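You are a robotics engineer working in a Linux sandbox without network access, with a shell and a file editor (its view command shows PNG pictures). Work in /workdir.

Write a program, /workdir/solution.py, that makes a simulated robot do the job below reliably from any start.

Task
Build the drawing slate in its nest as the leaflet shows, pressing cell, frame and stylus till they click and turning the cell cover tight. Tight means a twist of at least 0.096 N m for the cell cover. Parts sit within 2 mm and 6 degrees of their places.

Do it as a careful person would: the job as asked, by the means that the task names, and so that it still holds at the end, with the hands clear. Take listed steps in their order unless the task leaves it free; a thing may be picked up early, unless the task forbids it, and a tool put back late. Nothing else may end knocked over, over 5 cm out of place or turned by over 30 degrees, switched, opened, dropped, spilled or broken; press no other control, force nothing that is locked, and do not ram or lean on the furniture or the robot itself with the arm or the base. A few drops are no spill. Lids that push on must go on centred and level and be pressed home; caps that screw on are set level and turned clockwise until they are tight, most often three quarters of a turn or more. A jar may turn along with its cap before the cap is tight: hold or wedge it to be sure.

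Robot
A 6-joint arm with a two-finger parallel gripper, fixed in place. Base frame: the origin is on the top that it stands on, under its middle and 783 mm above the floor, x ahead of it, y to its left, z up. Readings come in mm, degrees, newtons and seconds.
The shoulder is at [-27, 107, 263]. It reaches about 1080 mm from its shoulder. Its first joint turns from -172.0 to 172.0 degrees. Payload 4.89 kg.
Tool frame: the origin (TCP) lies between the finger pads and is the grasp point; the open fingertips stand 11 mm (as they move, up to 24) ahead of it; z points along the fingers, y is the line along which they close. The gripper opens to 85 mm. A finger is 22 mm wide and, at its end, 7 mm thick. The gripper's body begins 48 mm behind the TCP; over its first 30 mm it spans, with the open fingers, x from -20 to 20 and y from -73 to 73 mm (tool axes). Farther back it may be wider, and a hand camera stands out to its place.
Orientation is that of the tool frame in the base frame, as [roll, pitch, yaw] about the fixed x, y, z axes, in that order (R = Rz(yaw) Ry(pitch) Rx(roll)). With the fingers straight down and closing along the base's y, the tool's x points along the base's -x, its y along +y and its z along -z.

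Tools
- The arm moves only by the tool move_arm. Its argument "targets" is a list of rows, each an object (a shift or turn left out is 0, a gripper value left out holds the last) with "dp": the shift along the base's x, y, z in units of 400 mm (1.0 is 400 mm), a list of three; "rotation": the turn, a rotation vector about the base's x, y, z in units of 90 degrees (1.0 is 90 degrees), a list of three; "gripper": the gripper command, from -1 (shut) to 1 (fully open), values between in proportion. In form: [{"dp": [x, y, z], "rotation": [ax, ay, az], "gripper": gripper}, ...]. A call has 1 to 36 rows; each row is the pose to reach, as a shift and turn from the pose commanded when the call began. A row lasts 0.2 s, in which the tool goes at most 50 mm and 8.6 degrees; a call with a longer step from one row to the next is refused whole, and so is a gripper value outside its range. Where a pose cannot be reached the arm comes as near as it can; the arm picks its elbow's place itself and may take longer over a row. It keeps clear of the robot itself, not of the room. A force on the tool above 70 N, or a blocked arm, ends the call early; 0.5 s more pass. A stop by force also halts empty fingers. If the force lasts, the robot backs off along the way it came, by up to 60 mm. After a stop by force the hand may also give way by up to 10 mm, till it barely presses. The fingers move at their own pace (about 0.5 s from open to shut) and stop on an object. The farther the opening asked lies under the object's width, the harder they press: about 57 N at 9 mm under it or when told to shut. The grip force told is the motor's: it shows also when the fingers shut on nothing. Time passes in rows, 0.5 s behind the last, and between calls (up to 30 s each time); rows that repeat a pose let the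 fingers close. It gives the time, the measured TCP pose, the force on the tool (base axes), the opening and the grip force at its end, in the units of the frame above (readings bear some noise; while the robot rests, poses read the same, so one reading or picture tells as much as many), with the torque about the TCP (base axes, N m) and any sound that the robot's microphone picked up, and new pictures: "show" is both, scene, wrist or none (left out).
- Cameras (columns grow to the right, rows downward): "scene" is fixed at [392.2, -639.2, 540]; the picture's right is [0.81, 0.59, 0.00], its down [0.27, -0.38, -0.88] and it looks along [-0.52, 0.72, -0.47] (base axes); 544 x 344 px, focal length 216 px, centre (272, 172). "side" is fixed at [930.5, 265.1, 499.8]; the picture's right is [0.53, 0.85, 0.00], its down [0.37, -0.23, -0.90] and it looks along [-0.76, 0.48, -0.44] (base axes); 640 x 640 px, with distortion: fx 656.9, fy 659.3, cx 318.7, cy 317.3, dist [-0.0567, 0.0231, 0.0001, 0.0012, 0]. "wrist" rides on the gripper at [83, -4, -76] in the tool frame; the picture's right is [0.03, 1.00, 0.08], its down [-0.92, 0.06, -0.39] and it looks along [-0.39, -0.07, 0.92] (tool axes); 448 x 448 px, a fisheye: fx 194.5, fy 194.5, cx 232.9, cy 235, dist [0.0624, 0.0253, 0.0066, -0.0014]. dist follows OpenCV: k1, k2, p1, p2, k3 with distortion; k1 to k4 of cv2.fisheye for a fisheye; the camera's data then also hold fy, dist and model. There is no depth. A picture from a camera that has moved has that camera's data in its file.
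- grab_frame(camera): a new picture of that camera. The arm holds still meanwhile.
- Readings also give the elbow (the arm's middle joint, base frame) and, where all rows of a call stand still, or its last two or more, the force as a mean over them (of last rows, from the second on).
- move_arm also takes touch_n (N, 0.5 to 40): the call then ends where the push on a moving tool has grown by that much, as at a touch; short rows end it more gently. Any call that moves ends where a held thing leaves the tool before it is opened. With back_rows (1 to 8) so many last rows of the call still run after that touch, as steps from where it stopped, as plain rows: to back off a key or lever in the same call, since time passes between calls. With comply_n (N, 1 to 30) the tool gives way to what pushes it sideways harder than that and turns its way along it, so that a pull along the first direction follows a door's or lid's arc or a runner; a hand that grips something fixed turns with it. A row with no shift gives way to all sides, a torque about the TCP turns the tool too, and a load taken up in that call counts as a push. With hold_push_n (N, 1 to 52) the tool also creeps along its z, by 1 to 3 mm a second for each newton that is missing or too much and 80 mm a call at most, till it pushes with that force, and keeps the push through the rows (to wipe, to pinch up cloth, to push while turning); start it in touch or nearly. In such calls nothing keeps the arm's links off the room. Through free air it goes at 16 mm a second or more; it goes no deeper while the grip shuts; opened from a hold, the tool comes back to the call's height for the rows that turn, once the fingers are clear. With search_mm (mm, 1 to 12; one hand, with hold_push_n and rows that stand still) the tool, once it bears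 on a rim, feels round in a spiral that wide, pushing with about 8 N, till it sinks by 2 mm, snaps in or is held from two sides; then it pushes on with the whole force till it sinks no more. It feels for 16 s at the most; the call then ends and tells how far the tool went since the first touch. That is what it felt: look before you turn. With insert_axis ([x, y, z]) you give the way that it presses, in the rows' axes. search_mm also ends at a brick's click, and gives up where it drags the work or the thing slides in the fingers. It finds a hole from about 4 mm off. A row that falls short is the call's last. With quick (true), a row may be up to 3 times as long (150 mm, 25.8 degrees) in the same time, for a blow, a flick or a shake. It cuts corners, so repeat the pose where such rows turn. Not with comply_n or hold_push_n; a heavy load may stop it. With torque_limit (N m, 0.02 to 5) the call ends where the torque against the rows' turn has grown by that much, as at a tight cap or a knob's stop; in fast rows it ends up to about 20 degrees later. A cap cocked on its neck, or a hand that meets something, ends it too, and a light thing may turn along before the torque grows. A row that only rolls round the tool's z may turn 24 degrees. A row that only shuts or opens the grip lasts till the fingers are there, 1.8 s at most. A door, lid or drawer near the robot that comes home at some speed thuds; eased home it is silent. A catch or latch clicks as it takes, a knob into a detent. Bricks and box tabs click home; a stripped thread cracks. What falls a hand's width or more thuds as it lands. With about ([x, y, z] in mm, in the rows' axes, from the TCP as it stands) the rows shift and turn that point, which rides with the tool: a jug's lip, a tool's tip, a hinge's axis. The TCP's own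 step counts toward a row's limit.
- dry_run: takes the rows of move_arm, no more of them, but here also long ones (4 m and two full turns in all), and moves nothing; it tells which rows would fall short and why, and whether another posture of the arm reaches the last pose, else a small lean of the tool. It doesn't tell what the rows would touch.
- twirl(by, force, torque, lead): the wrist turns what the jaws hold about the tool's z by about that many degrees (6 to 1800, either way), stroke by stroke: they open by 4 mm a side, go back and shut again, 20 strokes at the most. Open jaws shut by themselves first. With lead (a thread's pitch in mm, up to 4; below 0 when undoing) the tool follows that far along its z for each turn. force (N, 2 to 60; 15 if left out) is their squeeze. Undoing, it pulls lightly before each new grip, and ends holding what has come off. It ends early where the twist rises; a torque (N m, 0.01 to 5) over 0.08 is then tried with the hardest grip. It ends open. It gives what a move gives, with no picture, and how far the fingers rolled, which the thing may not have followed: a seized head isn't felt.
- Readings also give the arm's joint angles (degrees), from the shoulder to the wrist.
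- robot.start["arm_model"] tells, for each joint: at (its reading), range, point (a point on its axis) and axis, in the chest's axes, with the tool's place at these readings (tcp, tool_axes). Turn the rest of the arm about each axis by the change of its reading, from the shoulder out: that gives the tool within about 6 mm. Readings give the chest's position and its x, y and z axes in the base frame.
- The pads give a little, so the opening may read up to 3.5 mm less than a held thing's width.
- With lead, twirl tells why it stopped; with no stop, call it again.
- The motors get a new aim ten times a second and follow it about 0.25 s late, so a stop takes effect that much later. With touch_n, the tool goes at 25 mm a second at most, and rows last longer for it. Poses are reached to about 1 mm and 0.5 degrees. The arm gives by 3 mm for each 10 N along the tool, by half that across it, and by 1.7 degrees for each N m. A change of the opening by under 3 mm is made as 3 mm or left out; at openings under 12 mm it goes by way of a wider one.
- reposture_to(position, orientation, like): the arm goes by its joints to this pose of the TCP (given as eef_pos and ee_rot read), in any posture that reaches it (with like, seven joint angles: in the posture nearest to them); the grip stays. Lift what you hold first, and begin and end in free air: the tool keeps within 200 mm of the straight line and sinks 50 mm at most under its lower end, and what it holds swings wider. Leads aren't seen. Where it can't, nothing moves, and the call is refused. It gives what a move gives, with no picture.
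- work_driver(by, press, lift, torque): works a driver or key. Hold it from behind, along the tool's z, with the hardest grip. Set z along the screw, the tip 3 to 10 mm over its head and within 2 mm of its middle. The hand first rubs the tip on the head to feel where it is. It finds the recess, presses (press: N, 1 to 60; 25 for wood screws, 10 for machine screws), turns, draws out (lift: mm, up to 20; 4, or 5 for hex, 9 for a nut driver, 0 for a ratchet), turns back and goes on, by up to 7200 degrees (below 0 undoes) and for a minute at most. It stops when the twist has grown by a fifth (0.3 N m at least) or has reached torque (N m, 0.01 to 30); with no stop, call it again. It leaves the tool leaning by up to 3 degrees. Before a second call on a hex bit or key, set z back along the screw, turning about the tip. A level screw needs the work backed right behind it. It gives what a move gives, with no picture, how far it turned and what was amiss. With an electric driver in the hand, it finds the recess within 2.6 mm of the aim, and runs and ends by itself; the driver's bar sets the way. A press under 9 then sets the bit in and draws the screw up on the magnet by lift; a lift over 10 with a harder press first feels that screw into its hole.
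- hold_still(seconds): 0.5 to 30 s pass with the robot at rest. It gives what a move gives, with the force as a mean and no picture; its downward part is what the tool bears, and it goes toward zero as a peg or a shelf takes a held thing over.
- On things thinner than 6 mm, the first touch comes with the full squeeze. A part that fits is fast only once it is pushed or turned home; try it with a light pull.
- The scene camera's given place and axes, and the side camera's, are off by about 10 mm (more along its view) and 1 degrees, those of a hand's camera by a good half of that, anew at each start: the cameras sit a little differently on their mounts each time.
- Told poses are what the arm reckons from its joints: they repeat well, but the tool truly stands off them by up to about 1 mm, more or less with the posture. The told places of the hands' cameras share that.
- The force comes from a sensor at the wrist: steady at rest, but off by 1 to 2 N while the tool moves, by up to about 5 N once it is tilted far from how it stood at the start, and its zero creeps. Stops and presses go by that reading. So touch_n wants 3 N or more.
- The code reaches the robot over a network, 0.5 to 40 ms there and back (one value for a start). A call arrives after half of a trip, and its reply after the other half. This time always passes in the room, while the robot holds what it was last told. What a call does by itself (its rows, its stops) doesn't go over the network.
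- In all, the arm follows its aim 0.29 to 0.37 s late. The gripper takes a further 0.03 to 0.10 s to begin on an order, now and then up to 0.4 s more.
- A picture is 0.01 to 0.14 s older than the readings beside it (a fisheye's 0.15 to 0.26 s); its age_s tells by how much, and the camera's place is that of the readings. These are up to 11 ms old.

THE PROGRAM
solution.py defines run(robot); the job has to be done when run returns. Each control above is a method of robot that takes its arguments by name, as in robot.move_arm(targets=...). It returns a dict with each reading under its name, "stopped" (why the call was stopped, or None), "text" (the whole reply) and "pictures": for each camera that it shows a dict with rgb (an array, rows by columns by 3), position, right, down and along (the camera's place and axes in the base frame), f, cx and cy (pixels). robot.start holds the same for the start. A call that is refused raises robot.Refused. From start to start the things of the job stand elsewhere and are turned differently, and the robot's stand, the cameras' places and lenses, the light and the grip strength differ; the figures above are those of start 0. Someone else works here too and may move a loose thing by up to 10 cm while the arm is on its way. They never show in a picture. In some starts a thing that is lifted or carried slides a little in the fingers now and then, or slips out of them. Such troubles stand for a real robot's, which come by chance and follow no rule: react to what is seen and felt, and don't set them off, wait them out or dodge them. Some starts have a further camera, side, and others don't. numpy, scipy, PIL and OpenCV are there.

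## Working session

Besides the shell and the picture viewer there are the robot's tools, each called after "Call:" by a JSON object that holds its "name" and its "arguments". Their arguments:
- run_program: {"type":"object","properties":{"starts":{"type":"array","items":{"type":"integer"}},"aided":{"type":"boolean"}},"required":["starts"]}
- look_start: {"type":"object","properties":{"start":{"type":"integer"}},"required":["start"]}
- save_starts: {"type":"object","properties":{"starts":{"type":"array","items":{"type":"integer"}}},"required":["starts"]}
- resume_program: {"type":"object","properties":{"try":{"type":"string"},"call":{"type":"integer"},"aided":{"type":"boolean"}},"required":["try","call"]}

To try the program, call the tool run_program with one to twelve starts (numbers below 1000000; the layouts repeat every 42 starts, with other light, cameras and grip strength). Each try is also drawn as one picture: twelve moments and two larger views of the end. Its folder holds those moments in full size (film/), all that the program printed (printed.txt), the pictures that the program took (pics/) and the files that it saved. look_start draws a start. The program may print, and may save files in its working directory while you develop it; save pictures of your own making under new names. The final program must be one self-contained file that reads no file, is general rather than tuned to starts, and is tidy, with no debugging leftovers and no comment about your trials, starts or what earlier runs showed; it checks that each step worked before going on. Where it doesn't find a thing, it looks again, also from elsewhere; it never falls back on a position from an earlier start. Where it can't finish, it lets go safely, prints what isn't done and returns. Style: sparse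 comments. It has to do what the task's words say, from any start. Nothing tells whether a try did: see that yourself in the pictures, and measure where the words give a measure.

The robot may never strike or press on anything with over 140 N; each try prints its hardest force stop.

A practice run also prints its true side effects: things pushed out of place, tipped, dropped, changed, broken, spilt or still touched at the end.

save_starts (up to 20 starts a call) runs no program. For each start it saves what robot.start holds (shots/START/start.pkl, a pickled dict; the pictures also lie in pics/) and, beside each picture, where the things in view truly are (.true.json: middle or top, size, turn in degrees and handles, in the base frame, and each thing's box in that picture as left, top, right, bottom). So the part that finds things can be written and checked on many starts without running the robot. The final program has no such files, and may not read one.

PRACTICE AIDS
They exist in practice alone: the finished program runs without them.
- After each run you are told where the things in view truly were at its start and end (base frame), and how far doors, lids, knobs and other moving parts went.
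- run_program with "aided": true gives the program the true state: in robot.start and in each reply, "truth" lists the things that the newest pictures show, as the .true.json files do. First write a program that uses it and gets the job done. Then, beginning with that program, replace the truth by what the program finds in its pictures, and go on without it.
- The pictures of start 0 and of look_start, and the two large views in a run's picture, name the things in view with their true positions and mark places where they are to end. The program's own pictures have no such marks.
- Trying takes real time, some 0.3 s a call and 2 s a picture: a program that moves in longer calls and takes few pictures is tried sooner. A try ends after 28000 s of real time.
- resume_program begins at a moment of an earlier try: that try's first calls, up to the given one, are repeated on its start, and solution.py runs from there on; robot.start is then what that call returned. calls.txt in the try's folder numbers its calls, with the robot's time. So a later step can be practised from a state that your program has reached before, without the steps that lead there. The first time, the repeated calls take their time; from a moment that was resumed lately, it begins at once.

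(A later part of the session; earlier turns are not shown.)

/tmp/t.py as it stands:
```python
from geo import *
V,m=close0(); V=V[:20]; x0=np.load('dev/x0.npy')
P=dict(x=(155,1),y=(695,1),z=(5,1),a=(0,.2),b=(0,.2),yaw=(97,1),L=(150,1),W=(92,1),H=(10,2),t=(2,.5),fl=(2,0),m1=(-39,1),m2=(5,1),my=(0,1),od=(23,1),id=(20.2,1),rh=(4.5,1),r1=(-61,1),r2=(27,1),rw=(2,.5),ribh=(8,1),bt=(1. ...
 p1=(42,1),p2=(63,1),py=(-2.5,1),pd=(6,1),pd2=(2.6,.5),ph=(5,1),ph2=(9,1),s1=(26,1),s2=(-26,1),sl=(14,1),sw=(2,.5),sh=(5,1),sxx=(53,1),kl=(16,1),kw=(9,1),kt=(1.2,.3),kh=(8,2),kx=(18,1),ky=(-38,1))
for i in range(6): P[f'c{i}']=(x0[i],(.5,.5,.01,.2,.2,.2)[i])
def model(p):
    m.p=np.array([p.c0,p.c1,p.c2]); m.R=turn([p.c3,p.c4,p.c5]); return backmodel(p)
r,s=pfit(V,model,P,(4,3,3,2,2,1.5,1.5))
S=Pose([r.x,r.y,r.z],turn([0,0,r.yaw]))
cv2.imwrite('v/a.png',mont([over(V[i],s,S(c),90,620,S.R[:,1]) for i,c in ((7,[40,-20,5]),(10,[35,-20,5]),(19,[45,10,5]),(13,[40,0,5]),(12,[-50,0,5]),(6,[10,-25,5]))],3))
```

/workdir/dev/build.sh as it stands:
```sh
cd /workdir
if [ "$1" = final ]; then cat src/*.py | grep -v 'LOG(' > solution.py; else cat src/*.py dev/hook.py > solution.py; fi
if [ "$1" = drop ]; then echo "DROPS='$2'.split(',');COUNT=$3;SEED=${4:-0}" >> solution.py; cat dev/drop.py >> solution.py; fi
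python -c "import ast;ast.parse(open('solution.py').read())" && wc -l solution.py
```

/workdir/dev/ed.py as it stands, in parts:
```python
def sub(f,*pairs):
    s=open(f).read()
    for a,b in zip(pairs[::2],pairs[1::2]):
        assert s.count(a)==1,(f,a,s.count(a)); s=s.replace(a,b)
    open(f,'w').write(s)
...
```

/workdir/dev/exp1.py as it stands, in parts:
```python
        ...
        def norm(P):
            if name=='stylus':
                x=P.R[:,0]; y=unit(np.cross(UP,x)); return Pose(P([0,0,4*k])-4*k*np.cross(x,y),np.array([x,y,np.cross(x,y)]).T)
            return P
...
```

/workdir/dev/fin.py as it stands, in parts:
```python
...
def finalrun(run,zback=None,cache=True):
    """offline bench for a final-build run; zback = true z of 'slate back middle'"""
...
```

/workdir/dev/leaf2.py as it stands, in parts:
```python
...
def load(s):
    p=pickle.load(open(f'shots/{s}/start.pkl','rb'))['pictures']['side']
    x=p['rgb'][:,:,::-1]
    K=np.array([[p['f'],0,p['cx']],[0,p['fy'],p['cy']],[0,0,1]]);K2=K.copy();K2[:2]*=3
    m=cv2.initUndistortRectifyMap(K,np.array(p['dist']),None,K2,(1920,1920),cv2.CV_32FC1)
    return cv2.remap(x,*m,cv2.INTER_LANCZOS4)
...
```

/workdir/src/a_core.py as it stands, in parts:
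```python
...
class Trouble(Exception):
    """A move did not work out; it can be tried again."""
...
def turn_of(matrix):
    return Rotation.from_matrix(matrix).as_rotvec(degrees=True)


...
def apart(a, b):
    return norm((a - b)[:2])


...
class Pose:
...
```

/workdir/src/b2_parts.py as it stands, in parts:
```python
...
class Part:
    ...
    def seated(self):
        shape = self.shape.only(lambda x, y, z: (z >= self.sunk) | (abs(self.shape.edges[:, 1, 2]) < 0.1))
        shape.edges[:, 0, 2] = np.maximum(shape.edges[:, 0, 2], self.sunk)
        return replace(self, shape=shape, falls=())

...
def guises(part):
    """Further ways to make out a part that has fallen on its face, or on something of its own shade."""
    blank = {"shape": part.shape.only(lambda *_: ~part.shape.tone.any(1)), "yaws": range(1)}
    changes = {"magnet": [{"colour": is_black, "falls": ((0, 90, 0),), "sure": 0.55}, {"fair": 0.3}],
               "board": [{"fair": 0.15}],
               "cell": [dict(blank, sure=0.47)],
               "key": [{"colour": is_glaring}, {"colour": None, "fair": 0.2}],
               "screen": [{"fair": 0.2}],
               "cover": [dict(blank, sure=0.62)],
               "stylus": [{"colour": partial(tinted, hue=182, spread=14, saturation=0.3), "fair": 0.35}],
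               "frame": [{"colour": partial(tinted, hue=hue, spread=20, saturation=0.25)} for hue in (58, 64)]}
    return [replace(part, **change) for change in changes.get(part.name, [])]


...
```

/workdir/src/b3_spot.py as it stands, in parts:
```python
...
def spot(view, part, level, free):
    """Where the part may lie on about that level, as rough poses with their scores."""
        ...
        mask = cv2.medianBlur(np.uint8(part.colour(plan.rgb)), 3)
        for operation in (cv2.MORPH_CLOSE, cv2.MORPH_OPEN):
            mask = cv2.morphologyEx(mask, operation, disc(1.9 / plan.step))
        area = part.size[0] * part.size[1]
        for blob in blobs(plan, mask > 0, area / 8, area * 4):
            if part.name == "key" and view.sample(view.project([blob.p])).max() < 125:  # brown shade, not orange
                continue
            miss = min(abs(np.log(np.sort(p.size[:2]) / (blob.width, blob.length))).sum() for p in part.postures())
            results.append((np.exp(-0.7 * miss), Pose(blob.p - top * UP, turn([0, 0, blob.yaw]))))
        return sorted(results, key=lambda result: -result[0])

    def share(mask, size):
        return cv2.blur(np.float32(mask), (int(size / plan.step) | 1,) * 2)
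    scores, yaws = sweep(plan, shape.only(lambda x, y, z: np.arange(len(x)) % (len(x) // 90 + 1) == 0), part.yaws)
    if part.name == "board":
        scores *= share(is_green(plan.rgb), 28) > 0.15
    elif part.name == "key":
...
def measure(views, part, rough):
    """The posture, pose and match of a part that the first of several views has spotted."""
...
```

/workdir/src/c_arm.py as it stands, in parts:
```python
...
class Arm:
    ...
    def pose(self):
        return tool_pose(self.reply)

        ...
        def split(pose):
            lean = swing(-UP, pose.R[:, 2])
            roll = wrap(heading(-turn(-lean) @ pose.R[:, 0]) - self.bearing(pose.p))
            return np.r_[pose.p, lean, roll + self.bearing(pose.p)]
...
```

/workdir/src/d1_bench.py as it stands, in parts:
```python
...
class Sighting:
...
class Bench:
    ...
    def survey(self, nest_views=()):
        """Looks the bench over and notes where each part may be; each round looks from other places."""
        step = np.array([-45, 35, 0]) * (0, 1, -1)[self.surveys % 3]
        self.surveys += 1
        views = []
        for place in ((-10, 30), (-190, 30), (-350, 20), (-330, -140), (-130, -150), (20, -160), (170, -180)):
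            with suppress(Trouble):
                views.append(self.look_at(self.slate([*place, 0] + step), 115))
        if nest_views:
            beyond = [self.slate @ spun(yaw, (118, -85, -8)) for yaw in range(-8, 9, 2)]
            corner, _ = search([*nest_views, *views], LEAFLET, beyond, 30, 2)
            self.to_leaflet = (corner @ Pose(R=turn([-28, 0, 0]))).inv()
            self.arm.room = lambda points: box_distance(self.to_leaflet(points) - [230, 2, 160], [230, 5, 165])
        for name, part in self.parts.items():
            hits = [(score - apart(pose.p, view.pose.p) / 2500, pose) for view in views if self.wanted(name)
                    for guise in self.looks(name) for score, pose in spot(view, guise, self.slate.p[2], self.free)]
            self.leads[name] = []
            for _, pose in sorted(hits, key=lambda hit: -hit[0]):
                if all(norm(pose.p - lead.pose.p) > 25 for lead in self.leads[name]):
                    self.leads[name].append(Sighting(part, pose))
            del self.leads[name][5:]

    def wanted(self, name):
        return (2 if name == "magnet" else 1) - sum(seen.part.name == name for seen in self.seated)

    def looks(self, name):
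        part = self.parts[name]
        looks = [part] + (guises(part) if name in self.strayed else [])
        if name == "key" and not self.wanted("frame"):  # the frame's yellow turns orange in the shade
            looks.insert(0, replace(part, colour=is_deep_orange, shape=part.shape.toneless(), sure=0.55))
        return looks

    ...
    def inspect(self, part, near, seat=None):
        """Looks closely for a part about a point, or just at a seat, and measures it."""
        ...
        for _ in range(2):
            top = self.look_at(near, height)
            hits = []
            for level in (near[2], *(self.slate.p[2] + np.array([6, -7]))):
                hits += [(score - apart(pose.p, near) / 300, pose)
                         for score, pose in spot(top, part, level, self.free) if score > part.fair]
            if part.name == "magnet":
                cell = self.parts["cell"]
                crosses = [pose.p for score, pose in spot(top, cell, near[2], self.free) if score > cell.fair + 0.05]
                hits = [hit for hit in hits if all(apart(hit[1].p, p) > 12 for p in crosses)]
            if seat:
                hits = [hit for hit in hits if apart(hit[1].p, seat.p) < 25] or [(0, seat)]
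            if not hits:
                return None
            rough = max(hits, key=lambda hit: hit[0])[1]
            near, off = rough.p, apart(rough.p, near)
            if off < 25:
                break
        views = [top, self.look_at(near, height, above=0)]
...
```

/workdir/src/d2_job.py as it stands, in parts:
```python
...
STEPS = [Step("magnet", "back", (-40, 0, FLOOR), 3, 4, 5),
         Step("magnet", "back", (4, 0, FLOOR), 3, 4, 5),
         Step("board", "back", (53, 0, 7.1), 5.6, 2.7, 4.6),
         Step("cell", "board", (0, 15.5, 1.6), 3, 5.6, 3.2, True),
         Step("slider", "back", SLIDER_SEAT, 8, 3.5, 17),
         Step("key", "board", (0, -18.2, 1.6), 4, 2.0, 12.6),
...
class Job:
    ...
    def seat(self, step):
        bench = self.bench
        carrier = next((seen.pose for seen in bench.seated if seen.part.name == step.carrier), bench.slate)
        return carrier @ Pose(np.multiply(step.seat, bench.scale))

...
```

```bash
cd /workdir && cat src/c_arm.py; cat dev/fin.py dev/mkfin.py dev/t.py dev/zoomseq.py dev/endcheck.py
```

```text
# ---------------------------------------------------------------- arm

GIVE = 0.29  # mm for each newton along the tool


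class Arm:
    """Moves the tool, keeping track of the commanded pose that the rows refer to."""

    def __init__(self, robot):
        self.robot, self.reply = robot, robot.start
        self.aim = self.pose
        self.mount, self.balance = Pose(), 1.0
        self.room = lambda points: np.full(len(points), np.inf)
        self.exits = lambda point: []
        model = robot.start["arm_model"]
        point, axis = np.array(model["point"], float), np.array(model["axis"], float)
        self.shoulder = point[0] + robot.start["chest position"]
        self.offset = (point[6] - point[0]) @ axis[1]
        self.span = sum(norm(np.cross(point[b] - point[a], axis[1])) for a, b in ((1, 3), (3, 4)))
        self.wrist = abs((point[6] - point[4]) @ axis[5])
        self.hand = abs((model["tcp"] - point[5]) @ axis[6])
        camera = robot.start["pictures"]["wrist"]
        lens = self.pose.inv() @ Pose(camera["position"], np.c_[camera["right"], camera["down"], camera["along"]])
        self.eye, housing = lens.p, lens(-14 * UP)
        self.balls = np.array([[0, 0, z, 39] for z in range(-100, -290, -20)] + [[*housing, 28], [50, 0, -105, 18]]
                              + [[-50, y, z, 11] for y in (-7, 7) for z in (-85, -97, -108)]
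                              + [[0, y, -62, 24] for y in (-15, 15)], float)
        self.underside = np.r_[lens(corners(range(-21, 22, 3), range(-21, 22, 3), [2])),
                               corners(range(-60, -35, 3), range(-15, 16, 3), [-74])]
        self.load = np.zeros((0, 4))
        self.sounds = ""

    @property
    def pose(self):
        return tool_pose(self.reply)

    @property
    def gap(self):
        return self.reply["finger_gap"]

    @property
    def tip(self):
        """Height of the fingertips' lowest corner."""
        return self.pose(corners((-11, 11), [0], [tip_length(self.gap)]))[:, 2].min()

    def bearing(self, p):
        """Angle of the first joint that brings the wrist over p."""
        v = np.asarray(p) - self.shoulder
        return heading(v) - np.degrees(np.arcsin(min(1.0, self.offset / np.hypot(*v[:2]))))

    def posture(self, pose):
        """Spare reach (mm) and the last joint's angle at a pose."""
        along = pose.R[:, 2]
        centre = pose.p - self.hand * along
        out, side, _ = turn([0, 0, self.bearing(centre)]).T
        link = unit(np.cross(along, side))
        arm = centre - self.wrist * link - self.shoulder
        roll = np.degrees(np.arctan2(np.cross(pose.R[:, 0], link) @ along, -pose.R[:, 0] @ link))
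        stretch = np.hypot(arm @ out, arm[2])
        return min(self.span - stretch, stretch - 190), roll

    def clearance(self, pose, gap):
        finger = np.linspace([0, 42 + gap / 10, -62, 23], [0, gap / 2 + 3, tip_length(gap) - 7, 13], 5)
        finger[-1, 3] = 4
        balls = np.r_[self.balls, self.load, finger, finger * [1, -1, 1, 1]]
        return np.min(self.room(pose(balls[:, :3])) - balls[:, 3]) - 5

    def strain(self, pose, gap=0.0, rises=(0,)):
        """Grows as a pose, or one so far above it, nears the arm's limits or the leaflet; infinite beyond them."""
        spare, roll = self.posture(pose)
        room = min(self.clearance(pose.shifted(rise * UP), gap) for rise in rises)
        margins = np.array([spare - 8, 168 - abs(roll), 2 * room])
        return np.inf if margins.min() < 0 else np.maximum(0, 20 - margins).sum() / 3 + abs(roll) / 60

    def allows(self, pose, gap=0.0, rises=(0,)):
        return self.strain(pose, gap, rises) < np.inf

    def line(self, a, b, step=45.0, spin=8.0):
        """Poses from a to b, rolling the way that the last joint's range permits."""
        def split(pose):
            lean = swing(-UP, pose.R[:, 2])
            roll = wrap(heading(-turn(-lean) @ pose.R[:, 0]) - self.bearing(pose.p))
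            return np.r_[pose.p, lean, roll + self.bearing(pose.p)]
        a, b = split(a), split(b)
        count = max(1, int(np.ceil(max(norm((b - a)[:3]) / step, norm((b - a)[3:]) * 1.1 / spin))))
        return [Pose(x[:3], turn(x[3:6]) @ down(x[6])) for x in np.linspace(a, b, count + 1)[1:]]

    def follow(self, poses, gap=None, **options):
        """Runs the poses as rows; tells why the arm stopped early, if it did."""
        for first in range(0, len(poses), 36):
            part = poses[first:first + 36]
            rows = [{"dp": ((q.p - self.aim.p) / 400).tolist(),
                     "rotation": (turn_of(q.R @ self.aim.R.T) / 90).tolist()} for q in part]
            if gap is not None:
                rows = [dict(row, gripper=float(np.clip(gap / 42.5 - 1, -1, 1))) for row in rows]
            try:
                self.reply = self.robot.move_arm(targets=rows, **options)
            except self.robot.Refused as refusal:
                raise Trouble(str(refusal)) from refusal
            self.sounds += str(self.reply.get("heard", ""))
            short = [line for line in self.reply["text"].splitlines() if "out of reach" in line]
            stopped = self.reply["stopped"] or " ".join(short)
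            self.aim = self.pose if stopped else part[-1]
            if "left the tool" in stopped and len(self.load):
                raise Trouble("it slipped out of the fingers")
            if stopped:
                return stopped
        return ""

    def through(self, poses, gap=None, step=45.0):
        """Moves through free air."""
        rows = [q for a, b in zip([self.aim] + poses, poses) for q in self.line(a, b, step)]
        stopped = self.follow(rows + rows[-1:] * 2, gap)
        if norm(self.pose.p - self.aim.p) > 1.3 or norm(turn_of(self.pose.R @ self.aim.R.T)) > 1:
            self.aim = self.pose
        if stopped:
            raise Trouble(stopped)

    def travel(self, goal, level, gap=None):
        """Goes up to the level, over to the goal round the leaflet, and down."""
        start, end = (q.shifted(UP * max(0.0, level - q.p[2])) for q in (self.aim, goal))
        narrow, wide = sorted((self.gap, self.gap if gap is None else gap))
        if wide > narrow + 2 and start.p[2] > self.aim.p[2] + 1:
            self.through([start])
        berth = np.clip(min(self.clearance(q, wide) for q in (start, end, goal)) - 1, 0, 5)

        def margin(route, gap=narrow):
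            rows = [q for a, b in zip(route, route[1:]) for q in self.line(a, b, 15, 10)]
            return min(0.0, *(min(self.clearance(q, gap) - berth, self.posture(q)[0] - 4) for q in rows))
        if margin([start, end, goal], wide) == 0:
            return self.through([start, end, goal], gap)
        ways = [(start.p, end.p), (start.p, start.p), (end.p, end.p)]
        ways += itertools.product([start.p] + self.exits(start.p), [end.p] + self.exits(end.p))
        route = max(([start, Pose(a, start.R), Pose(b, end.R), end] for a, b in ways), key=margin)
        if margin(route + [goal]) < margin([start, start]) - 6 - berth:
            raise Trouble("there is no way for the arm")
        self.through(route, gap if gap == narrow else None)
        self.through([end, end, goal], gap)

    def settle(self, goal, gap=None):
        """Comes to a pose closely; the joints ignore tiny steps, so each try starts from a little way off."""
        for count, angle in enumerate((90, 270, 45, 225, 135, 315, 0, 180)):
            aside = goal.shifted(turn([0, 0, self.bearing(goal.p) + angle]) @ [2, 0, 3])
            self.through([aside, aside, goal], gap, 20)
            if apart(goal.p, self.pose.p) < 0.3 + 0.05 * count:
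                break

    def shift(self, by, step=20.0, **options):
        return self.follow(self.line(self.aim, self.aim.shifted(by), step), **options)

    def feel(self, depth, step=1.2, up=UP):
        """Tells whether sinking met something; the sensor is noisy on the move, so an early touch has to repeat."""
        end = self.aim.p @ up - depth
        touched = self.shift(-depth * up, step, touch_n=3.5)
        if touched and self.aim.p @ up > end + 5:
            touched = self.shift((end - self.aim.p @ up) * up, step, touch_n=3.5) or self.pose.p @ up > end + 3
        return bool(touched)

    def sink(self, goal, up=UP):
        """Feels its way down to just the goal's height; tells whether it met something."""
        for _ in range(3):
            short = (self.pose.p - goal.p) @ up
            if short > 0.3 and self.feel(short, 1.5, up):
                return True
        return False

    def jaws(self, gap):
        self.follow([self.aim] * 3, gap)

    def push(self, force, poses=None, **options):
        """Bears down with a force; the commanded pose then lies deeper than the tool by the arm's give."""
        stopped = self.follow(poses or [self.aim] * 6, hold_push_n=force, **options)
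        along = self.aim.R[:, 2]
        unloaded = self.pose.p - GIVE * np.array(self.reply["ft_force"])
        self.aim = self.aim.shifted(along * ((unloaded - self.aim.p) @ along))
        return stopped

    def slide(self, force, by, step=0.4, **options):
        self.push(force)
        self.push(force, self.line(self.aim, self.aim.shifted(by), step), **options)

    def look(self):
        picture = self.robot.grab_frame(camera="wrist")["pictures"]["wrist"]
        return View(picture, self.pose, self.gap, self.mount, self.balance)


from geo import *
import json,base64
def num(f): return int(f.split('/')[-1].split('_')[0])
def finalrun(run,zback=None,cache=True):
    """offline bench for a final-build run; zback = true z of 'slate back middle'"""
    n=int(run.split('start')[1])%42; arm,S,k=fake(n); p,R,k,cp,cR=pickle.load(open('dev/leaf.pkl','rb'))[n]
    c=arm.robot.start['pictures']['wrist']; lens=arm.pose.inv()@Pose(c['position'],np.c_[c['right'],c['down'],c['along']])
    m=Pose(); st=dict(bal=1.0)
    def view(f,run=run):
        if not isinstance(f,str): f=glob.glob(f'runs/{run}/pics/{f:03d}_wrist.png')[0]
        j=json.load(open(f[:-3]+'json')); j['rgb']=cv2.imread(f)[:,:,::-1]
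        return View(j,Pose(j['position'],np.c_[j['right'],j['down'],j['along']])@lens.inv(),85,m,st['bal'])
    cf=f'dev/fin_{run}.pkl'
    if not(cache and os.path.exists(cf)):
        F=sorted(glob.glob(f'runs/{run}/pics/*wrist.png'),key=num)
        i=next(i for i in range(1,8) if spot_nest(view(F[i])))+1
        st['bal']=white_balance(view(F[i])); V=[view(f) for f in F[i:i+7]]
        s,kk,q=calibrate(V[:4],spot_nest(V[0]))
        if zback is not None:
            rise=zback-6.5-s.p[2]; s=s.shifted(rise*UP); m.p=m.p+rise*V[0].told.R[2]
        s,kk,q=calibrate(V,s,level_known=True); print('cal',s.p,s.yaw,kk,q,m.p,'| layout',S.p,S.yaw,k)
        c,_=search([view(f) for f in F[i:i+14]],LEAFLET,[s@spun(yaw,(118,-85,-8)) for yaw in range(-8,9,2)],30,2)
        pickle.dump(dict(S=(s.p,s.R,kk),mount=(m.p,m.R),balance=st['bal'],model=arm.robot.start['arm_model'],leaf=(c.p,c.R)),open(cf,'wb'))
    X=pickle.load(open(cf,'rb')); m.p,m.R=X['mount']; st['bal']=X['balance']
    b=Bench.__new__(Bench); b.arm=arm; b.slate=Pose(*X['S'][:2]); b.scale=X['S'][2]; b.parts=make_parts(b.scale); b.posts=[]; b.pocket=b.slate@Pose(np.multiply(SLIDER_SEAT,b.scale)); b.surveys=1
    b.to_leaflet=(Pose(*X['leaf'])@Pose(R=turn([-28,0,0]))).inv(); b.leads={n:[] for n in b.parts}; b.seated=[]; b.strayed=set()
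    arm.room=lambda p: box_distance(b.to_leaflet(p) - [230, 2, 160], [230, 5, 165]); arm.exits=b.exits
    return b,view,X
# python dev/mkfin.py RUN zback ndone [last]: after build.sh, append a tail that carries on a final-build run with ndone steps done
from fin import *
b,view,X=finalrun(sys.argv[1],float(sys.argv[2])); n=int(sys.argv[3]); last=sys.argv[4] if len(sys.argv)>4 else ''
open('solution.py','a').write('''
import base64
_X=pickle.loads(base64.b64decode(%r))
def _ri(self,robot):
    robot.start=dict(robot.r.start,pictures=robot.grab_frame(camera='wrist')['pictures'],arm_model=_X['model'],truth=[1]); _i(self,robot)
    self.done,self.todo=self.todo[:%d],self.todo[%d:%s]
Job.__init__=_ri
def _rb(b,arm):
    job=_J[0]; job.bench=b; b.arm=arm; b.slate=Pose(*_X['S'][:2]); b.scale=_X['S'][2]; b.parts=make_parts(b.scale); b.posts=[]; b.pocket=b.slate@Pose(np.multiply(SLIDER_SEAT,b.scale)); b.surveys=1
    b.to_leaflet=(Pose(*_X['leaf'])@Pose(R=turn([-28,0,0]))).inv()
    arm.room=lambda p: box_distance(b.to_leaflet(p) - [230, 2, 160], [230, 5, 165]); arm.exits=b.exits; arm.mount=Pose(*_X['mount']); arm.balance=_X['balance']
    b.leads={n:[] for n in b.parts}; b.seated=[]; b.strayed={job.todo[0].name}
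    for st in job.done: b.seated.append(Sighting(b.parts[st.name],job.seat(st),[0]))
    st=job.todo[0]; b.leads[st.name]=[Sighting(b.parts[st.name],job.seat(st))]
Bench.__init__=_rb
'''%(base64.b64encode(pickle.dumps(X)),n,n,last))
from fin import *
run='126_start16804'
b,view,X=finalrun(run,12); b.strayed={'magnet'}; G=b.looks('magnet')
job=Job.__new__(Job); job.arm=b.arm; job.bench=b; b.seated.append(Sighting(b.parts['magnet'],job.seat(STEPS[0]),[0]))
N=sorted(map(num,glob.glob(f'runs/{run}/pics/*wrist.png')))
for i in range(3,len(N)-1):
    if N[i]>100 and N[i+1]-N[i]>6:
        for ids in (N[i-2:i],N[i-3:i]):
            V=[view(j) for j in ids]; H=[h for z in (6,-7) for h in spot(V[0],G[2],b.slate.p[2]+z,b.free)]
            if H:
                h=max(H,key=lambda h:h[0]-apart(h[1].p,V[0].pose.p)/300); po,pose,m=measure(V,G[2],h[1]); print(ids,N[i+1]-N[i],round(h[0],2),pose.p.round(),round(pose.tilt),m.round(2))
import sys,glob,json,cv2,numpy as np
# RUN first last x y z size
r=sys.argv[1]; a,b=map(int,sys.argv[2:4]); P=np.array(list(map(float,sys.argv[4:7]))); size=float(sys.argv[7]); n=int(sys.argv[8]) if len(sys.argv)>8 else 200
ims=[]
for f in sorted(glob.glob(f'runs/{r}/pics/*wrist.png'),key=lambda f:int(f.split('/')[-1].split('_')[0])):
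    k=int(f.split('/')[-1].split('_')[0])
    if not a<=k<=b: continue
    j=json.load(open(f[:-3]+'json')); R=np.array([j['right'],j['down'],j['along']]); c=np.array(j['position'])
    d=(P-c); D=np.linalg.norm(d); d/=D
    if (R@d)[2]<0.3 or D>260: continue
    ex=np.cross(d,[0,0,1.]); ex/=np.linalg.norm(ex); ey=np.cross(d,ex)
    g=(np.arange(n)-(n-1)/2)*size/n; X,Y=np.meshgrid(g,g)
    v=(P+X[...,None]*ex+Y[...,None]*ey-c)@R.T
    rr=np.hypot(v[...,0],v[...,1]); th=np.arctan2(rr,v[...,2]); K=j['dist']
    td=th*(1+K[0]*th**2+K[1]*th**4+K[2]*th**6+K[3]*th**8)
    uv=(v[...,:2]*(td/rr)[...,None]*j['f']+[j['cx'],j['cy']]).astype(np.float32)
    im=cv2.remap(cv2.imread(f),uv,None,cv2.INTER_CUBIC)
    cv2.putText(im,str(k),(3,14),0,.5,(255,255,255),2); ims.append(im)
w=1400//n
while len(ims)%w: ims.append(ims[0]*0)
cv2.imwrite('v/a.png',np.vstack([np.hstack(ims[i:i+w]) for i in range(0,len(ims),w)]))
print(len(ims))
import numpy as np,glob,json,cv2
# back(x y z yaw); magnet; magnet; board+yaw; key; slider+yaw; screen+yaw; cell; frame+yaw; cover; stylus+yaw
D={301:"727 -357 6 -33;730 -359 4;696 -337 4;769 -384 8 -33;760 -398 14;720 -395 10 -33;713 -348 10 147;777 -372 9;727 -357 15 -33;777 -372 19;731 -319 20 -33",
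304:"840 135 4 7;844 136 2;804 130 2;889 141 6 7;891 124 12;860 102 8 7;824 133 8 -173;888 156 7;840 135 12 7;887 156 17;819 167 18 8",
306:"172 753 11 100;171 757 9;179 711 9;162 808 14 99;181 811 20;209 776 15 -80;175 734 15 100;146 806 15;172 753 20 100;146 806 26;137 727 26 100",
310:"-3 784 13 88;-2 788 11;-4 742 11;-1 839 15 89;18 839 21;37 800 17 -89;-3 766 17 -91;-18 840 17;-3 784 22 88;-17 840 27;-41 766 28 89",
311:"843 -49 7 -6;847 -49 5;803 -44 5;895 -54 9 -7;893 -71 15;855 -87 11 174;826 -47 11 -6;897 -39 10;843 -49 16 -6;896 -39 21;829 -11 21 -6",
313:"26 820 8 82;26 824 7;20 783 7;32 869 11 83;49 867 16;63 830 13 82;23 803 13 82;18 871 12;26 820 17 82;18 871 22;-10 808 22 82",
318:"635 -506 6 -38;637 -508 5;604 -481 5;675 -537 9 -37;665 -551 15;624 -544 11 142;621 -494 11 -38;685 -525 10;635 -506 16 -38;685 -526 20;643 -467 21 -38",
322:"703 266 6 41;706 269 4;674 239 4;743 300 9 42;755 286 14;740 248 10 41;690 254 10 41;732 311 10;703 266 15 41;732 312 20;666 281 21 42",
323:"817 110 6 2;821 110 4;775 109 4;872 111 9 2;873 92 15;835 71 11 -179;797 110 11 2;872 128 10;817 110 16 2;872 128 21;797 148 22 1",
326:"24 779 11 86;24 783 9;21 742 9;27 830 13 86;43 829 19;60 792 15 -94;22 763 15 -94;12 831 14;24 779 19 86;13 830 24;-11 765 25 86",
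331:"89 776 12 81;89 780 11;84 739 11;97 825 15 81;113 822 20;126 786 16 81;87 760 16 -99;82 828 16;89 776 21 81;82 827 25;53 765 26 82",
334:"163 769 15 102;162 774 13;171 729 13;152 823 18 103;170 827 24;197 794 20 -78;167 752 20 -78;136 819 19;163 769 25 102;136 820 30;130 743 30 102"}
S=np.array([(4,0,-1.6),(-40,0,-1.6),(53,0,2.6),(53,-18.2,8.4),(16,-37.8,4.4),(-18,0,4.4),(53,15.5,3.7),(0,0,9.2),(53,15.5,14),(-18,36,14.7)])
ims=[]
for s,t in D.items():
    r=[list(map(float,x.split())) for x in t.split(';')]; b=np.array(r[0][:3]); a=np.radians(r[0][3])
    R=np.array([[np.cos(a),-np.sin(a),0],[np.sin(a),np.cos(a),0],[0,0,1]])
    P=(np.array([x[:3] for x in r[1:]])-b)@R; k=(P*S).sum()/(S*S).sum(); e=P-k*S
    yaw=[(r[i][3]-r[0][3]+p/2)%p-p/2 for i,p in((3,360),(5,180),(6,180),(8,360),(10,360))]
    print(s,'k %.2f  worst xy %.1f  z %.1f  yaw %.0f'%(k,np.hypot(*e[:,:2].T).max(),abs(e[:,2]).max(),np.abs(yaw).max()))
    f=sorted(glob.glob(f'runs/073_start{s}/pics/*wrist.png'),key=lambda f:int(f.split('/')[-1].split('_')[0]))[-1]
    j=json.load(open(f[:-3]+'json')); v=np.array([j['right'],j['down'],j['along']])@(b+[0,0,10]-j['position'])
    th=np.arctan2(np.hypot(*v[:2]),v[2]); u=v[:2]/np.hypot(*v[:2])*th*j['f']*(1+.06*th*th)+[j['cx'],j['cy']]
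    im=cv2.resize(cv2.getRectSubPix(cv2.imread(f),(180,180),tuple(map(float,u))),(270,270),interpolation=cv2.INTER_CUBIC)
    cv2.putText(im,str(s),(3,16),0,.6,(255,255,255),2); ims.append(im)
cv2.imwrite('v/a.png',np.vstack([np.hstack(ims[i:i+4]) for i in (0,4,8)])); print(list(j))
```

```bash
cd /workdir && cat runs/126_start16804/printed.txt; python dev/t.py; ls runs/126_start16804/pics | grep png | sort -n | tr '\n' ' '
```

```text
Trying the magnet again: it slipped out of the fingers.
Trying the magnet again: the magnet was not gripped.
Trying the magnet again: the magnet was not gripped.
Trying the magnet again: the magnet was not gripped.
Trying the magnet again: the magnet was not gripped.
Trying the magnet again: the magnet was not gripped.
Stopped: the magnet is out of reach. Not done: magnet, board, cell, slider, key, screen, frame, cover, stylus.
[226, 228] 10 0.76 [627. 114.  14.] 0 [0.73 0.68]
[224, 226, 228] 10 0.37 [580. 182.  10.] 0 [0.3  0.2  0.28]
[424, 426] 8 0.69 [628. 108.   7.] 0 [0.56 0.43]
[422, 424, 426] 8 0.33 [581. 184.  20.] 0 [0.26 0.18 0.3 ]
[491, 494] 7 0.49 [960. -17. -16.] 0 [0.34 0.  ]
[489, 491, 494] 7 0.49 [826.  28.   4.] 4 [0.46 0.25 0.28]
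[623, 625] 12 0.73 [626. 115.  16.] 0 [0.71 0.4 ]
[621, 623, 625] 12 0.45 [615.  46.  -7.] 0 [0.38 0.17 0.36]
[804, 806] 9 0.74 [627. 115.  16.] 0 [0.77 0.72]
[802, 804, 806] 9 0.35 [579. 181.  12.] 0 [0.24 0.25 0.23]
[872, 874] 7 0.7 [628. 115.  15.] 0 [0.38 0.73]
[869, 872, 874] 7 0.46 [960. -17. -16.] 0 [0.3 0.  0. ]
[998, 1000] 14 0.62 [629. 113.  12.] 0 [0.67 0.64]
[996, 998, 1000] 14 0.34 [578. 179.  22.] 0 [0.22 0.21 0.31]
000_scene.png 000_side.png 000_wrist.png 002_wrist.png 005_wrist.png 007_wrist.png 010_wrist.png 012_wrist.png 015_wrist.png 024_wrist.png 028_wrist.png 030_wrist.png 033_wrist.png 035_wrist.png 038_wrist.png 040_wrist.png 043_wrist.png 045_wrist.png 048_wrist.png 051_wrist.png 053_wrist.png 058_wrist.png 067_wrist.png 076_wrist.png 078_wrist.png 090_wrist.png 092_wrist.png 096_wrist.png 110_wrist.png 112_wrist.png 115_wrist.png 117_wrist.png 119_wrist.png 121_wrist.png 124_wrist.png 126_wrist.png 128_wrist.png 130_wrist.png 133_wrist.png 135_wrist.png 137_wrist.png 140_wrist.png 142_wrist.png 144_wrist.png 146_wrist.png 149_wrist.png 151_wrist.png 153_wrist.png 155_wrist.png 157_wrist.png 160_wrist.png 163_wrist.png 165_wrist.png 167_wrist.png 169_wrist.png 171_wrist.png 174_wrist.png 176_wrist.png 178_wrist.png 180_wrist.png 182_wrist.png 185_wrist.png 187_wrist.png 189_wrist.png 191_wrist.png 194_wrist.png 196_wrist.png 198_wrist.png 200_wrist.png 202_wrist.png 204_wrist.png 207_wrist.png 209_wrist.png 211_wrist.png 213_wrist.png 215_wrist.png 217_wrist.png 220_wrist.png 222_wrist.png 224_wrist.png 226_wrist.png 228_wrist.png 231_wrist.png 241_wrist.png 243_wrist.png 245_wrist.png 248_wrist.png 250_wrist.png 252_wrist.png 254_wrist.png 256_wrist.png 258_wrist.png 260_wrist.png 263_wrist.png 265_wrist.png 267_wrist.png 269_wrist.png 271_wrist.png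 273_wrist.png 275_wrist.png 277_wrist.png 280_wrist.png 282_wrist.png 284_wrist.png 286_wrist.png 288_wrist.png 290_wrist.png 292_wrist.png 294_wrist.png 297_wrist.png 299_wrist.png 301_wrist.png 303_wrist.png 306_wrist.png 308_wrist.png 310_wrist.png 312_wrist.png 314_wrist.png 316_wrist.png 318_wrist.png 320_wrist.png 322_wrist.png 325_wrist.png 327_wrist.png 329_wrist.png 331_wrist.png 333_wrist.png 335_wrist.png 337_wrist.png 339_wrist.png 342_wrist.png 344_wrist.png 346_wrist.png 348_wrist.png 350_wrist.png 352_wrist.png 354_wrist.png 356_wrist.png 358_wrist.png 361_wrist.png 363_wrist.png 365_wrist.png 367_wrist.png 369_wrist.png 371_wrist.png 373_wrist.png 375_wrist.png 377_wrist.png 379_wrist.png 381_wrist.png 384_wrist.png 386_wrist.png 388_wrist.png 390_wrist.png 392_wrist.png 394_wrist.png 396_wrist.png 398_wrist.png 400_wrist.png 402_wrist.png 405_wrist.png 407_wrist.png 409_wrist.png 411_wrist.png 413_wrist.png 415_wrist.png 417_wrist.png 420_wrist.png 422_wrist.png 424_wrist.png 426_wrist.png 429_wrist.png 437_wrist.png 439_wrist.png 441_wrist.png 444_wrist.png 446_wrist.png 448_wrist.png 450_wrist.png 452_wrist.png 454_wrist.png 456_wrist.png 458_wrist.png 460_wrist.png 462_wrist.png 464_wrist.png 466_wrist.png 468_wrist.png 470_wrist.png 473_wrist.png 475_wrist.png 477_wrist.png 479_wrist.png 481_wrist.png 483_wrist.png 485_wrist.png 487_wrist.png 489_wrist.png 491_wrist.png 494_wrist.png 496_wrist.png 503_wrist.png 505_wrist.png 507_wrist.png 509_wrist.png 511_wrist.png 513_wrist.png 515_wrist.png 518_wrist.png 520_wrist.png 522_wrist.png 524_wrist.png 526_wrist.png 528_wrist.png 530_wrist.png 532_wrist.png 534_wrist.png 536_wrist.png 538_wrist.png 540_wrist.png 542_wrist.png 544_wrist.png 546_wrist.png 549_wrist.png 551_wrist.png 553_wrist.png 555_wrist.png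 557_wrist.png 559_wrist.png 561_wrist.png 563_wrist.png 565_wrist.png 567_wrist.png 569_wrist.png 571_wrist.png 573_wrist.png 576_wrist.png 578_wrist.png 580_wrist.png 582_wrist.png 584_wrist.png 586_wrist.png 588_wrist.png 590_wrist.png 592_wrist.png 594_wrist.png 596_wrist.png 598_wrist.png 600_wrist.png 602_wrist.png 604_wrist.png 606_wrist.png 608_wrist.png 611_wrist.png 613_wrist.png 615_wrist.png 617_wrist.png 619_wrist.png 621_wrist.png 623_wrist.png 625_wrist.png 628_wrist.png 640_wrist.png 642_wrist.png 644_wrist.png 646_wrist.png 648_wrist.png 650_wrist.png 652_wrist.png 654_wrist.png 656_wrist.png 658_wrist.png 660_wrist.png 662_wrist.png 664_wrist.png 666_wrist.png 668_wrist.png 670_wrist.png 672_wrist.png 675_wrist.png 677_wrist.png 679_wrist.png 681_wrist.png 683_wrist.png 685_wrist.png 687_wrist.png 689_wrist.png 691_wrist.png 693_wrist.png 695_wrist.png 697_wrist.png 699_wrist.png 701_wrist.png 703_wrist.png 705_wrist.png 708_wrist.png 710_wrist.png 712_wrist.png 714_wrist.png 716_wrist.png 718_wrist.png 720_wrist.png 722_wrist.png 724_wrist.png 726_wrist.png 728_wrist.png 730_wrist.png 732_wrist.png 734_wrist.png 736_wrist.png 738_wrist.png 740_wrist.png 742_wrist.png 744_wrist.png 747_wrist.png 749_wrist.png 751_wrist.png 753_wrist.png 755_wrist.png 757_wrist.png 759_wrist.png 761_wrist.png 763_wrist.png 765_wrist.png 767_wrist.png 769_wrist.png 771_wrist.png 773_wrist.png 775_wrist.png 777_wrist.png 779_wrist.png 781_wrist.png 783_wrist.png 785_wrist.png 787_wrist.png 789_wrist.png 792_wrist.png 794_wrist.png 796_wrist.png 798_wrist.png 800_wrist.png 802_wrist.png 804_wrist.png 806_wrist.png 809_wrist.png 818_wrist.png 820_wrist.png 822_wrist.png 824_wrist.png 827_wrist.png 829_wrist.png 831_wrist.png 833_wrist.png 835_wrist.png 837_wrist.png 839_wrist.png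 841_wrist.png 843_wrist.png 845_wrist.png 847_wrist.png 849_wrist.png 851_wrist.png 853_wrist.png 855_wrist.png 857_wrist.png 859_wrist.png 861_wrist.png 863_wrist.png 865_wrist.png 867_wrist.png 869_wrist.png 872_wrist.png 874_wrist.png 876_wrist.png 883_wrist.png 885_wrist.png 887_wrist.png 889_wrist.png 891_wrist.png 893_wrist.png 895_wrist.png 897_wrist.png 899_wrist.png 901_wrist.png 903_wrist.png 905_wrist.png 907_wrist.png 909_wrist.png 911_wrist.png 913_wrist.png 915_wrist.png 918_wrist.png 920_wrist.png 922_wrist.png 925_wrist.png 927_wrist.png 929_wrist.png 931_wrist.png 933_wrist.png 935_wrist.png 937_wrist.png 939_wrist.png 941_wrist.png 943_wrist.png 945_wrist.png 947_wrist.png 949_wrist.png 951_wrist.png 953_wrist.png 955_wrist.png 957_wrist.png 959_wrist.png 961_wrist.png 964_wrist.png 966_wrist.png 968_wrist.png 970_wrist.png 972_wrist.png 974_wrist.png 976_wrist.png 978_wrist.png 980_wrist.png 982_wrist.png 984_wrist.png 986_wrist.png 988_wrist.png 990_wrist.png 992_wrist.png 994_wrist.png 996_wrist.png 998_wrist.png 1000_wrist.png 1003_wrist.png 1017_wrist.png 1019_wrist.png 1021_wrist.png 1023_wrist.png 1025_wrist.png 1027_wrist.png 1029_wrist.png 1031_wrist.png 1033_wrist.png 1035_wrist.png 1037_wrist.png 1039_wrist.png 1041_wrist.png 1043_wrist.png 1045_wrist.png 1047_wrist.png 1049_wrist.png 1051_wrist.png 1053_wrist.png 1055_wrist.png 1057_wrist.png 1059_wrist.png 1061_wrist.png 1063_wrist.png 1065_wrist.png 1068_wrist.png 1070_wrist.png 1072_wrist.png 1074_wrist.png 1076_wrist.png 1078_wrist.png 1080_wrist.png 1082_wrist.png 1084_wrist.png 1086_wrist.png 1088_wrist.png 1090_wrist.png 1092_wrist.png 1094_wrist.png 1096_wrist.png 1098_wrist.png 1100_wrist.png 1102_wrist.png 1104_wrist.png 1108_wrist.png 
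```

```bash
cd /workdir && cat runs/126_start16809/printed.txt; grep -n -i -E "force|stop" runs/126_start16809/calls.txt | cut -c1-200 | head -20; head -5 runs/126_start16809/calls.txt | cut -c1-300; ls runs/126_start16809
```

```text
Trying the magnet again: the magnet was not gripped.
Trying the cover again: it slipped out of the fingers.
1 3.2 s move_arm
2 3.2 s grab_frame
3 6.8 s move_arm
4 8.6 s move_arm
5 8.6 s grab_frame
calls.txt
film
film.png
pics
printed.txt
solution.py
```

```bash
cd /workdir && python dev/zoomseq.py 126_start16804 222 232 627 114 14 70 280 && cp v/a.png v/b.png; cat > dev/t2.py <<'E'
import glob,json,sys,numpy as np
r=sys.argv[1]; a,b=map(int,sys.argv[2:4])
T={int(l.split()[0]):float(l.split()[1]) for l in open(f'runs/{r}/calls.txt')}
for f in sorted(glob.glob(f'runs/{r}/pics/*wrist.json'),key=lambda f:int(f.split('/')[-1].split('_')[0])):
    k=int(f.split('/')[-1].split('_')[0])
    if a<=k<=b: print(k,T.get(k),np.round(json.load(open(f))['position']).astype(int),end=' | ')
E
python dev/t2.py 126_start16809 45 140
```

```text
5
46 94.6 [236 889 191] | 49 99.8 [197 747 126] | 51 103.6 [191 669 126] | 55 108.7 [143 690 121] | 75 141.2 [ 16 617 112] | 84 155.2 [ 40 691 125] | 86 157.0 [ 29 614 125] | 97 173.1 [123 547 125] | 99 176.4 [199 641 126] | 101 180.7 [164 565 125] | 105 188.5 [175 588 140] | 115 205.2 [195 637 125] | 117 207.0 [171 564 125] | 121 215.6 [120 601 102] | 135 241.8 [ 16 717 125] | 137 245.6 [-33 655 125] | 
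```

View /workdir/v/b.png

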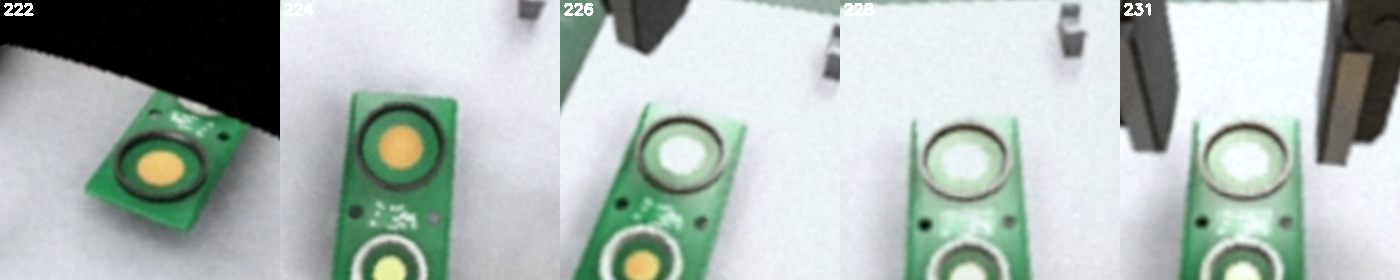

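```bash
cd /workdir && cat > dev/t.py <<'E'
from fin import *
run='126_start16804'
b,view,X=finalrun(run,12); b.strayed={'magnet'}; G=b.looks('magnet')
job=Job.__new__(Job); job.arm=b.arm; job.bench=b; b.seated.append(Sighting(b.parts['magnet'],job.seat(STEPS[0]),[0]))
N=sorted(map(num,glob.glob(f'runs/{run}/pics/*wrist.png')))
hi=[n for n in N if n>100 and n<330 and json.load(open(f'runs/{run}/pics/{n:03d}_wrist.json'))['position'][2]>165]
print(hi)
T=np.array([917,60,13.])
for s in range(0,len(hi)-6,7):
    V=[view(n) for n in hi[s:s+7]]
    for gi,g in enumerate(G):
        H=sorted([(sc-apart(p.p,v.pose.p)/2500,p) for v in V for sc,p in spot(v,g,b.slate.p[2],b.free)],key=lambda h:-h[0])
        L=[]
        for sc,p in H:
            if all(norm(p.p-q.p)>25 for _,q in L): L.append((sc,p))
        print(s,gi,' '.join(('*' if apart(p.p,T)<25 else '')+'%.2f(%d,%d)'%(sc,*p.p[:2]) for sc,p in L[:9]))
E
python dev/t.py
```

```text
[146, 149, 151, 153, 155, 157, 160, 204, 207, 209, 211, 213, 215, 217, 286, 288, 290, 292, 294, 297, 299]
0 0 0.79(629,110) 0.54(725,11) 0.52(617,52) 0.50(957,-26) 0.43(553,31) 0.43(920,34) 0.42(823,29) 0.39(575,187) 0.37(531,208)
0 1 0.87(728,13) 0.81(522,124) 0.79(556,276) 0.76(656,-140) 0.76(614,156) 0.74(893,123) 0.71(436,-158) 0.68(702,141) 0.68(941,313)
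0 2 0.79(629,110) 0.54(725,11) 0.52(617,52) 0.50(957,-26) 0.43(553,31) 0.43(920,34) 0.42(823,29) 0.39(575,187) 0.37(531,208)
7 0 0.72(615,140) *0.52(914,61) 0.52(961,-28) 0.48(723,8) *0.46(922,35) 0.46(551,28) 0.45(612,51) 0.37(539,121) 0.37(824,33)
7 1 *0.93(914,60) 0.88(874,62) 0.87(804,54) 0.65(676,121) 0.65(634,151) 0.62(591,-39) 0.61(847,-11) 0.58(716,-29) 0.57(620,51)
7 2 0.72(615,140) *0.52(914,61) 0.52(961,-28) 0.48(723,8) *0.46(922,35) 0.46(551,28) 0.45(612,51) 0.37(539,121) 0.37(824,33)
14 0 0.81(629,111) 0.55(722,10) 0.50(610,51) 0.48(953,-26) *0.45(915,59) 0.43(554,27) 0.43(924,34) 0.38(820,25) 0.37(808,71)
14 1 0.85(922,308) 0.84(457,187) 0.82(625,252) 0.81(822,-44) *0.77(915,60) 0.63(618,53) 0.60(511,-23) 0.60(810,9) 0.59(630,-8)
14 2 0.81(629,111) 0.55(722,10) 0.50(610,51) 0.48(953,-26) *0.45(915,59) 0.43(554,27) 0.43(924,34) 0.38(820,25) 0.37(808,71)
```

```bash
cd /workdir && cat > dev/e.py <<'E'
from ed import *
sub('src/b3_spot.py','''            results.append((np.exp(-0.7 * miss), Pose(''','''            miss += 0.5 * (part.colour is is_black)  # so are shadows
            results.append((np.exp(-0.7 * miss), Pose(''')
sub('src/b2_parts.py','''[{"colour": is_black, "falls": ((0, 90, 0),), "sure": 0.55}, {"fair": 0.3}]''','''[{"colour": is_black, "falls": ((0, 90, 0),), "fair": 0.35, "sure": 0.55}, {"fair": 0.3}]''')
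sub('src/d1_bench.py','''            del self.leads[name][5:]''','''            del self.leads[name][9 if name in self.strayed else 5:]''',
'''                crosses = [pose.p for score, pose in spot(top, cell, near[2], self.free) if score > cell.fair + 0.05]
                hits = [hit for hit in hits if all(apart(hit[1].p, p) > 12 for p in crosses)]''',
'''                crosses = [pose.p for score, pose in spot(top, cell, near[2], self.free) if score > cell.fair + 0.05]
                rings = [lead.pose([0, y, 0]) for lead in self.leads["board"][:self.wanted("board")] for y in (-17, 17)]
                hits = [hit for hit in hits if all(apart(hit[1].p, p) > 12 for p in crosses + rings)]''')
E
python dev/e.py; sed -i 's/# so are shadows/# shadows are black too/' src/b3_spot.py; sh dev/build.sh; head -20 dev/geo.py
cat > dev/t.py <<'E'
from fin import *
from multiprocessing import Pool
run='126_start16804'
b,view,X=finalrun(run,12); b.strayed={'magnet'}; G=b.looks('magnet')
job=Job.__new__(Job); job.arm=b.arm; job.bench=b; b.seated.append(Sighting(b.parts['magnet'],job.seat(STEPS[0]),[0]))
N=sorted(map(num,glob.glob(f'runs/{run}/pics/*wrist.png')))
Z={n:json.load(open(f'runs/{run}/pics/{n:03d}_wrist.json'))['position'] for n in N}
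for ids in ([146, 149, 151, 153, 155, 157, 160],[204, 207, 209, 211, 213, 215, 217],[286, 288, 290, 292, 294, 297, 299]):
    H=sorted([(sc-apart(p.p,v.pose.p)/2500,p) for v in map(view,ids) for sc,p in spot(v,b.parts['board'],b.slate.p[2],b.free)],key=lambda h:-h[0])
    print('board',H[0][0],[H[0][1]([0,y,0]).round() for y in (-17,17)])
b.leads['board']=[Sighting(b.parts['board'],H[0][1])]
P=[(a,c) for a,c in zip(N,N[1:]) if 105<a<720 and Z[a][2]<165 and Z[c][2]<165 and 60<apart(np.array(Z[a]),np.array(Z[c]))<100 and norm(turn_of(view(a).pose.R@view(c).pose.R.T))<25]
def one(pair):
    it=iter([view(pair[0]),view(pair[1])]); top=view(pair[0])
    def look(near,h,above=1,yaws=None):
        if yaws is not None: raise Trouble('x')
        return top if above==1 else view(pair[1])
    b.look_at=look; out=[]
    for gi in (0,1,2):
        s=b.inspect(G[gi],np.r_[top.pose.p[:2],b.slate.p[2]])
        if s: out.append((pair,gi,s.pose.p.round().tolist(),round(s.pose.tilt),bool(s.part.body),measure(s.views,G[gi],s.pose)[2].round(2).tolist()))
    return out
print(len(P))
with Pool(os.cpu_count()) as p:
    for o in p.map(one,P):
        for x in o: print(x)
E
nproc; time python dev/t.py 2>&1 | grep -v '^inspect' | tail -50
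```

```text
1884 solution.py
import sys; sys.path.insert(0,'/workdir/dev')
from lib import *
class NS(dict):
    __getattr__=dict.__getitem__
_ob=oblong
def rect(l,w,l0,w0,r=0): return _ob(l0,w0,r)*[l/l0,w/w0]
def circ(d,d0): return circle(d0)*d/d0
def prism(o,z0,z1,full=False,**k):
    s=loft(o,(0,2),sharp=True,**{'tone':(1,1,1),**k}); s=s.only(lambda x,y,z:(z>1.9)|full); e=s.edges.copy(); e[:,0,2]=z0+e[:,0,2]/2*(z1-z0)
    sol=[(n,np.where(n[:,2]>.9,z1,np.where(n[:,2]<-.9,-z0,d))) for n,d in s.solids]
    return Shape(e,s.traits,sol)
def pfit(views,model,P,reaches=(4,3,2,1.5),inside=None):
    names=list(P); x0=np.array([P[n][0] for n in names],float)
    b=lambda x: model(NS(zip(names,x0+x)))
    x,q=fit(views,b,[P[n][1] for n in names],inside,reaches)
    r=NS(zip(names,x0+x)); print(' '.join(f'{n}={r[n]:.2f}' for n in names if P[n][1]),'q',q.round(2))
    return r,b(x)
def over(v,shape,P,size,n=500,up=None,r=.8):
    z=Zoom(v,P,size,n,up); seen,o=shape.shown(v.pose.p)
    return z.dots(shape.edges[seen&o,0],(0,0,255),r).dots(shape.edges[seen&~o,0],(0,255,255),r).im
2
board 0.35244787495422925 [array([617., 146.,   6.]), array([629., 114.,   6.])]
board 0.39397271510229576 [array([617., 141.,   6.]), array([628., 109.,   6.])]
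board 0.35709775286315804 [array([619., 141.,   6.]), array([631., 109.,   6.])]
66
multiprocessing.pool.RemoteTraceback: 
"""
Traceback (most recent call last):
  File "/workdir/dev/t.py", line 20, in one
    s=b.inspect(G[gi],np.r_[top.pose.p[:2],b.slate.p[2]])
  File "/workdir/src/d1_bench.py", line 211, in inspect
    LOG("inspect", part.name, self.slate.inv()(pose.p), wrap(pose.yaw - self.slate.yaw), pose.tilt, match, bool(posture.body), sight=Sighting(posture, pose, views))
    ^^^
NameError: name 'LOG' is not defined
"""

The above exception was the direct cause of the following exception:

Traceback (most recent call last):
  File "/workdir/dev/t.py", line 25, in <module>
    for o in p.map(one,P):
             ~~~~~^^^^^^^
NameError: name 'LOG' is not defined
real	0m35.448s
user	0m53.242s
sys	0m2.934s
```

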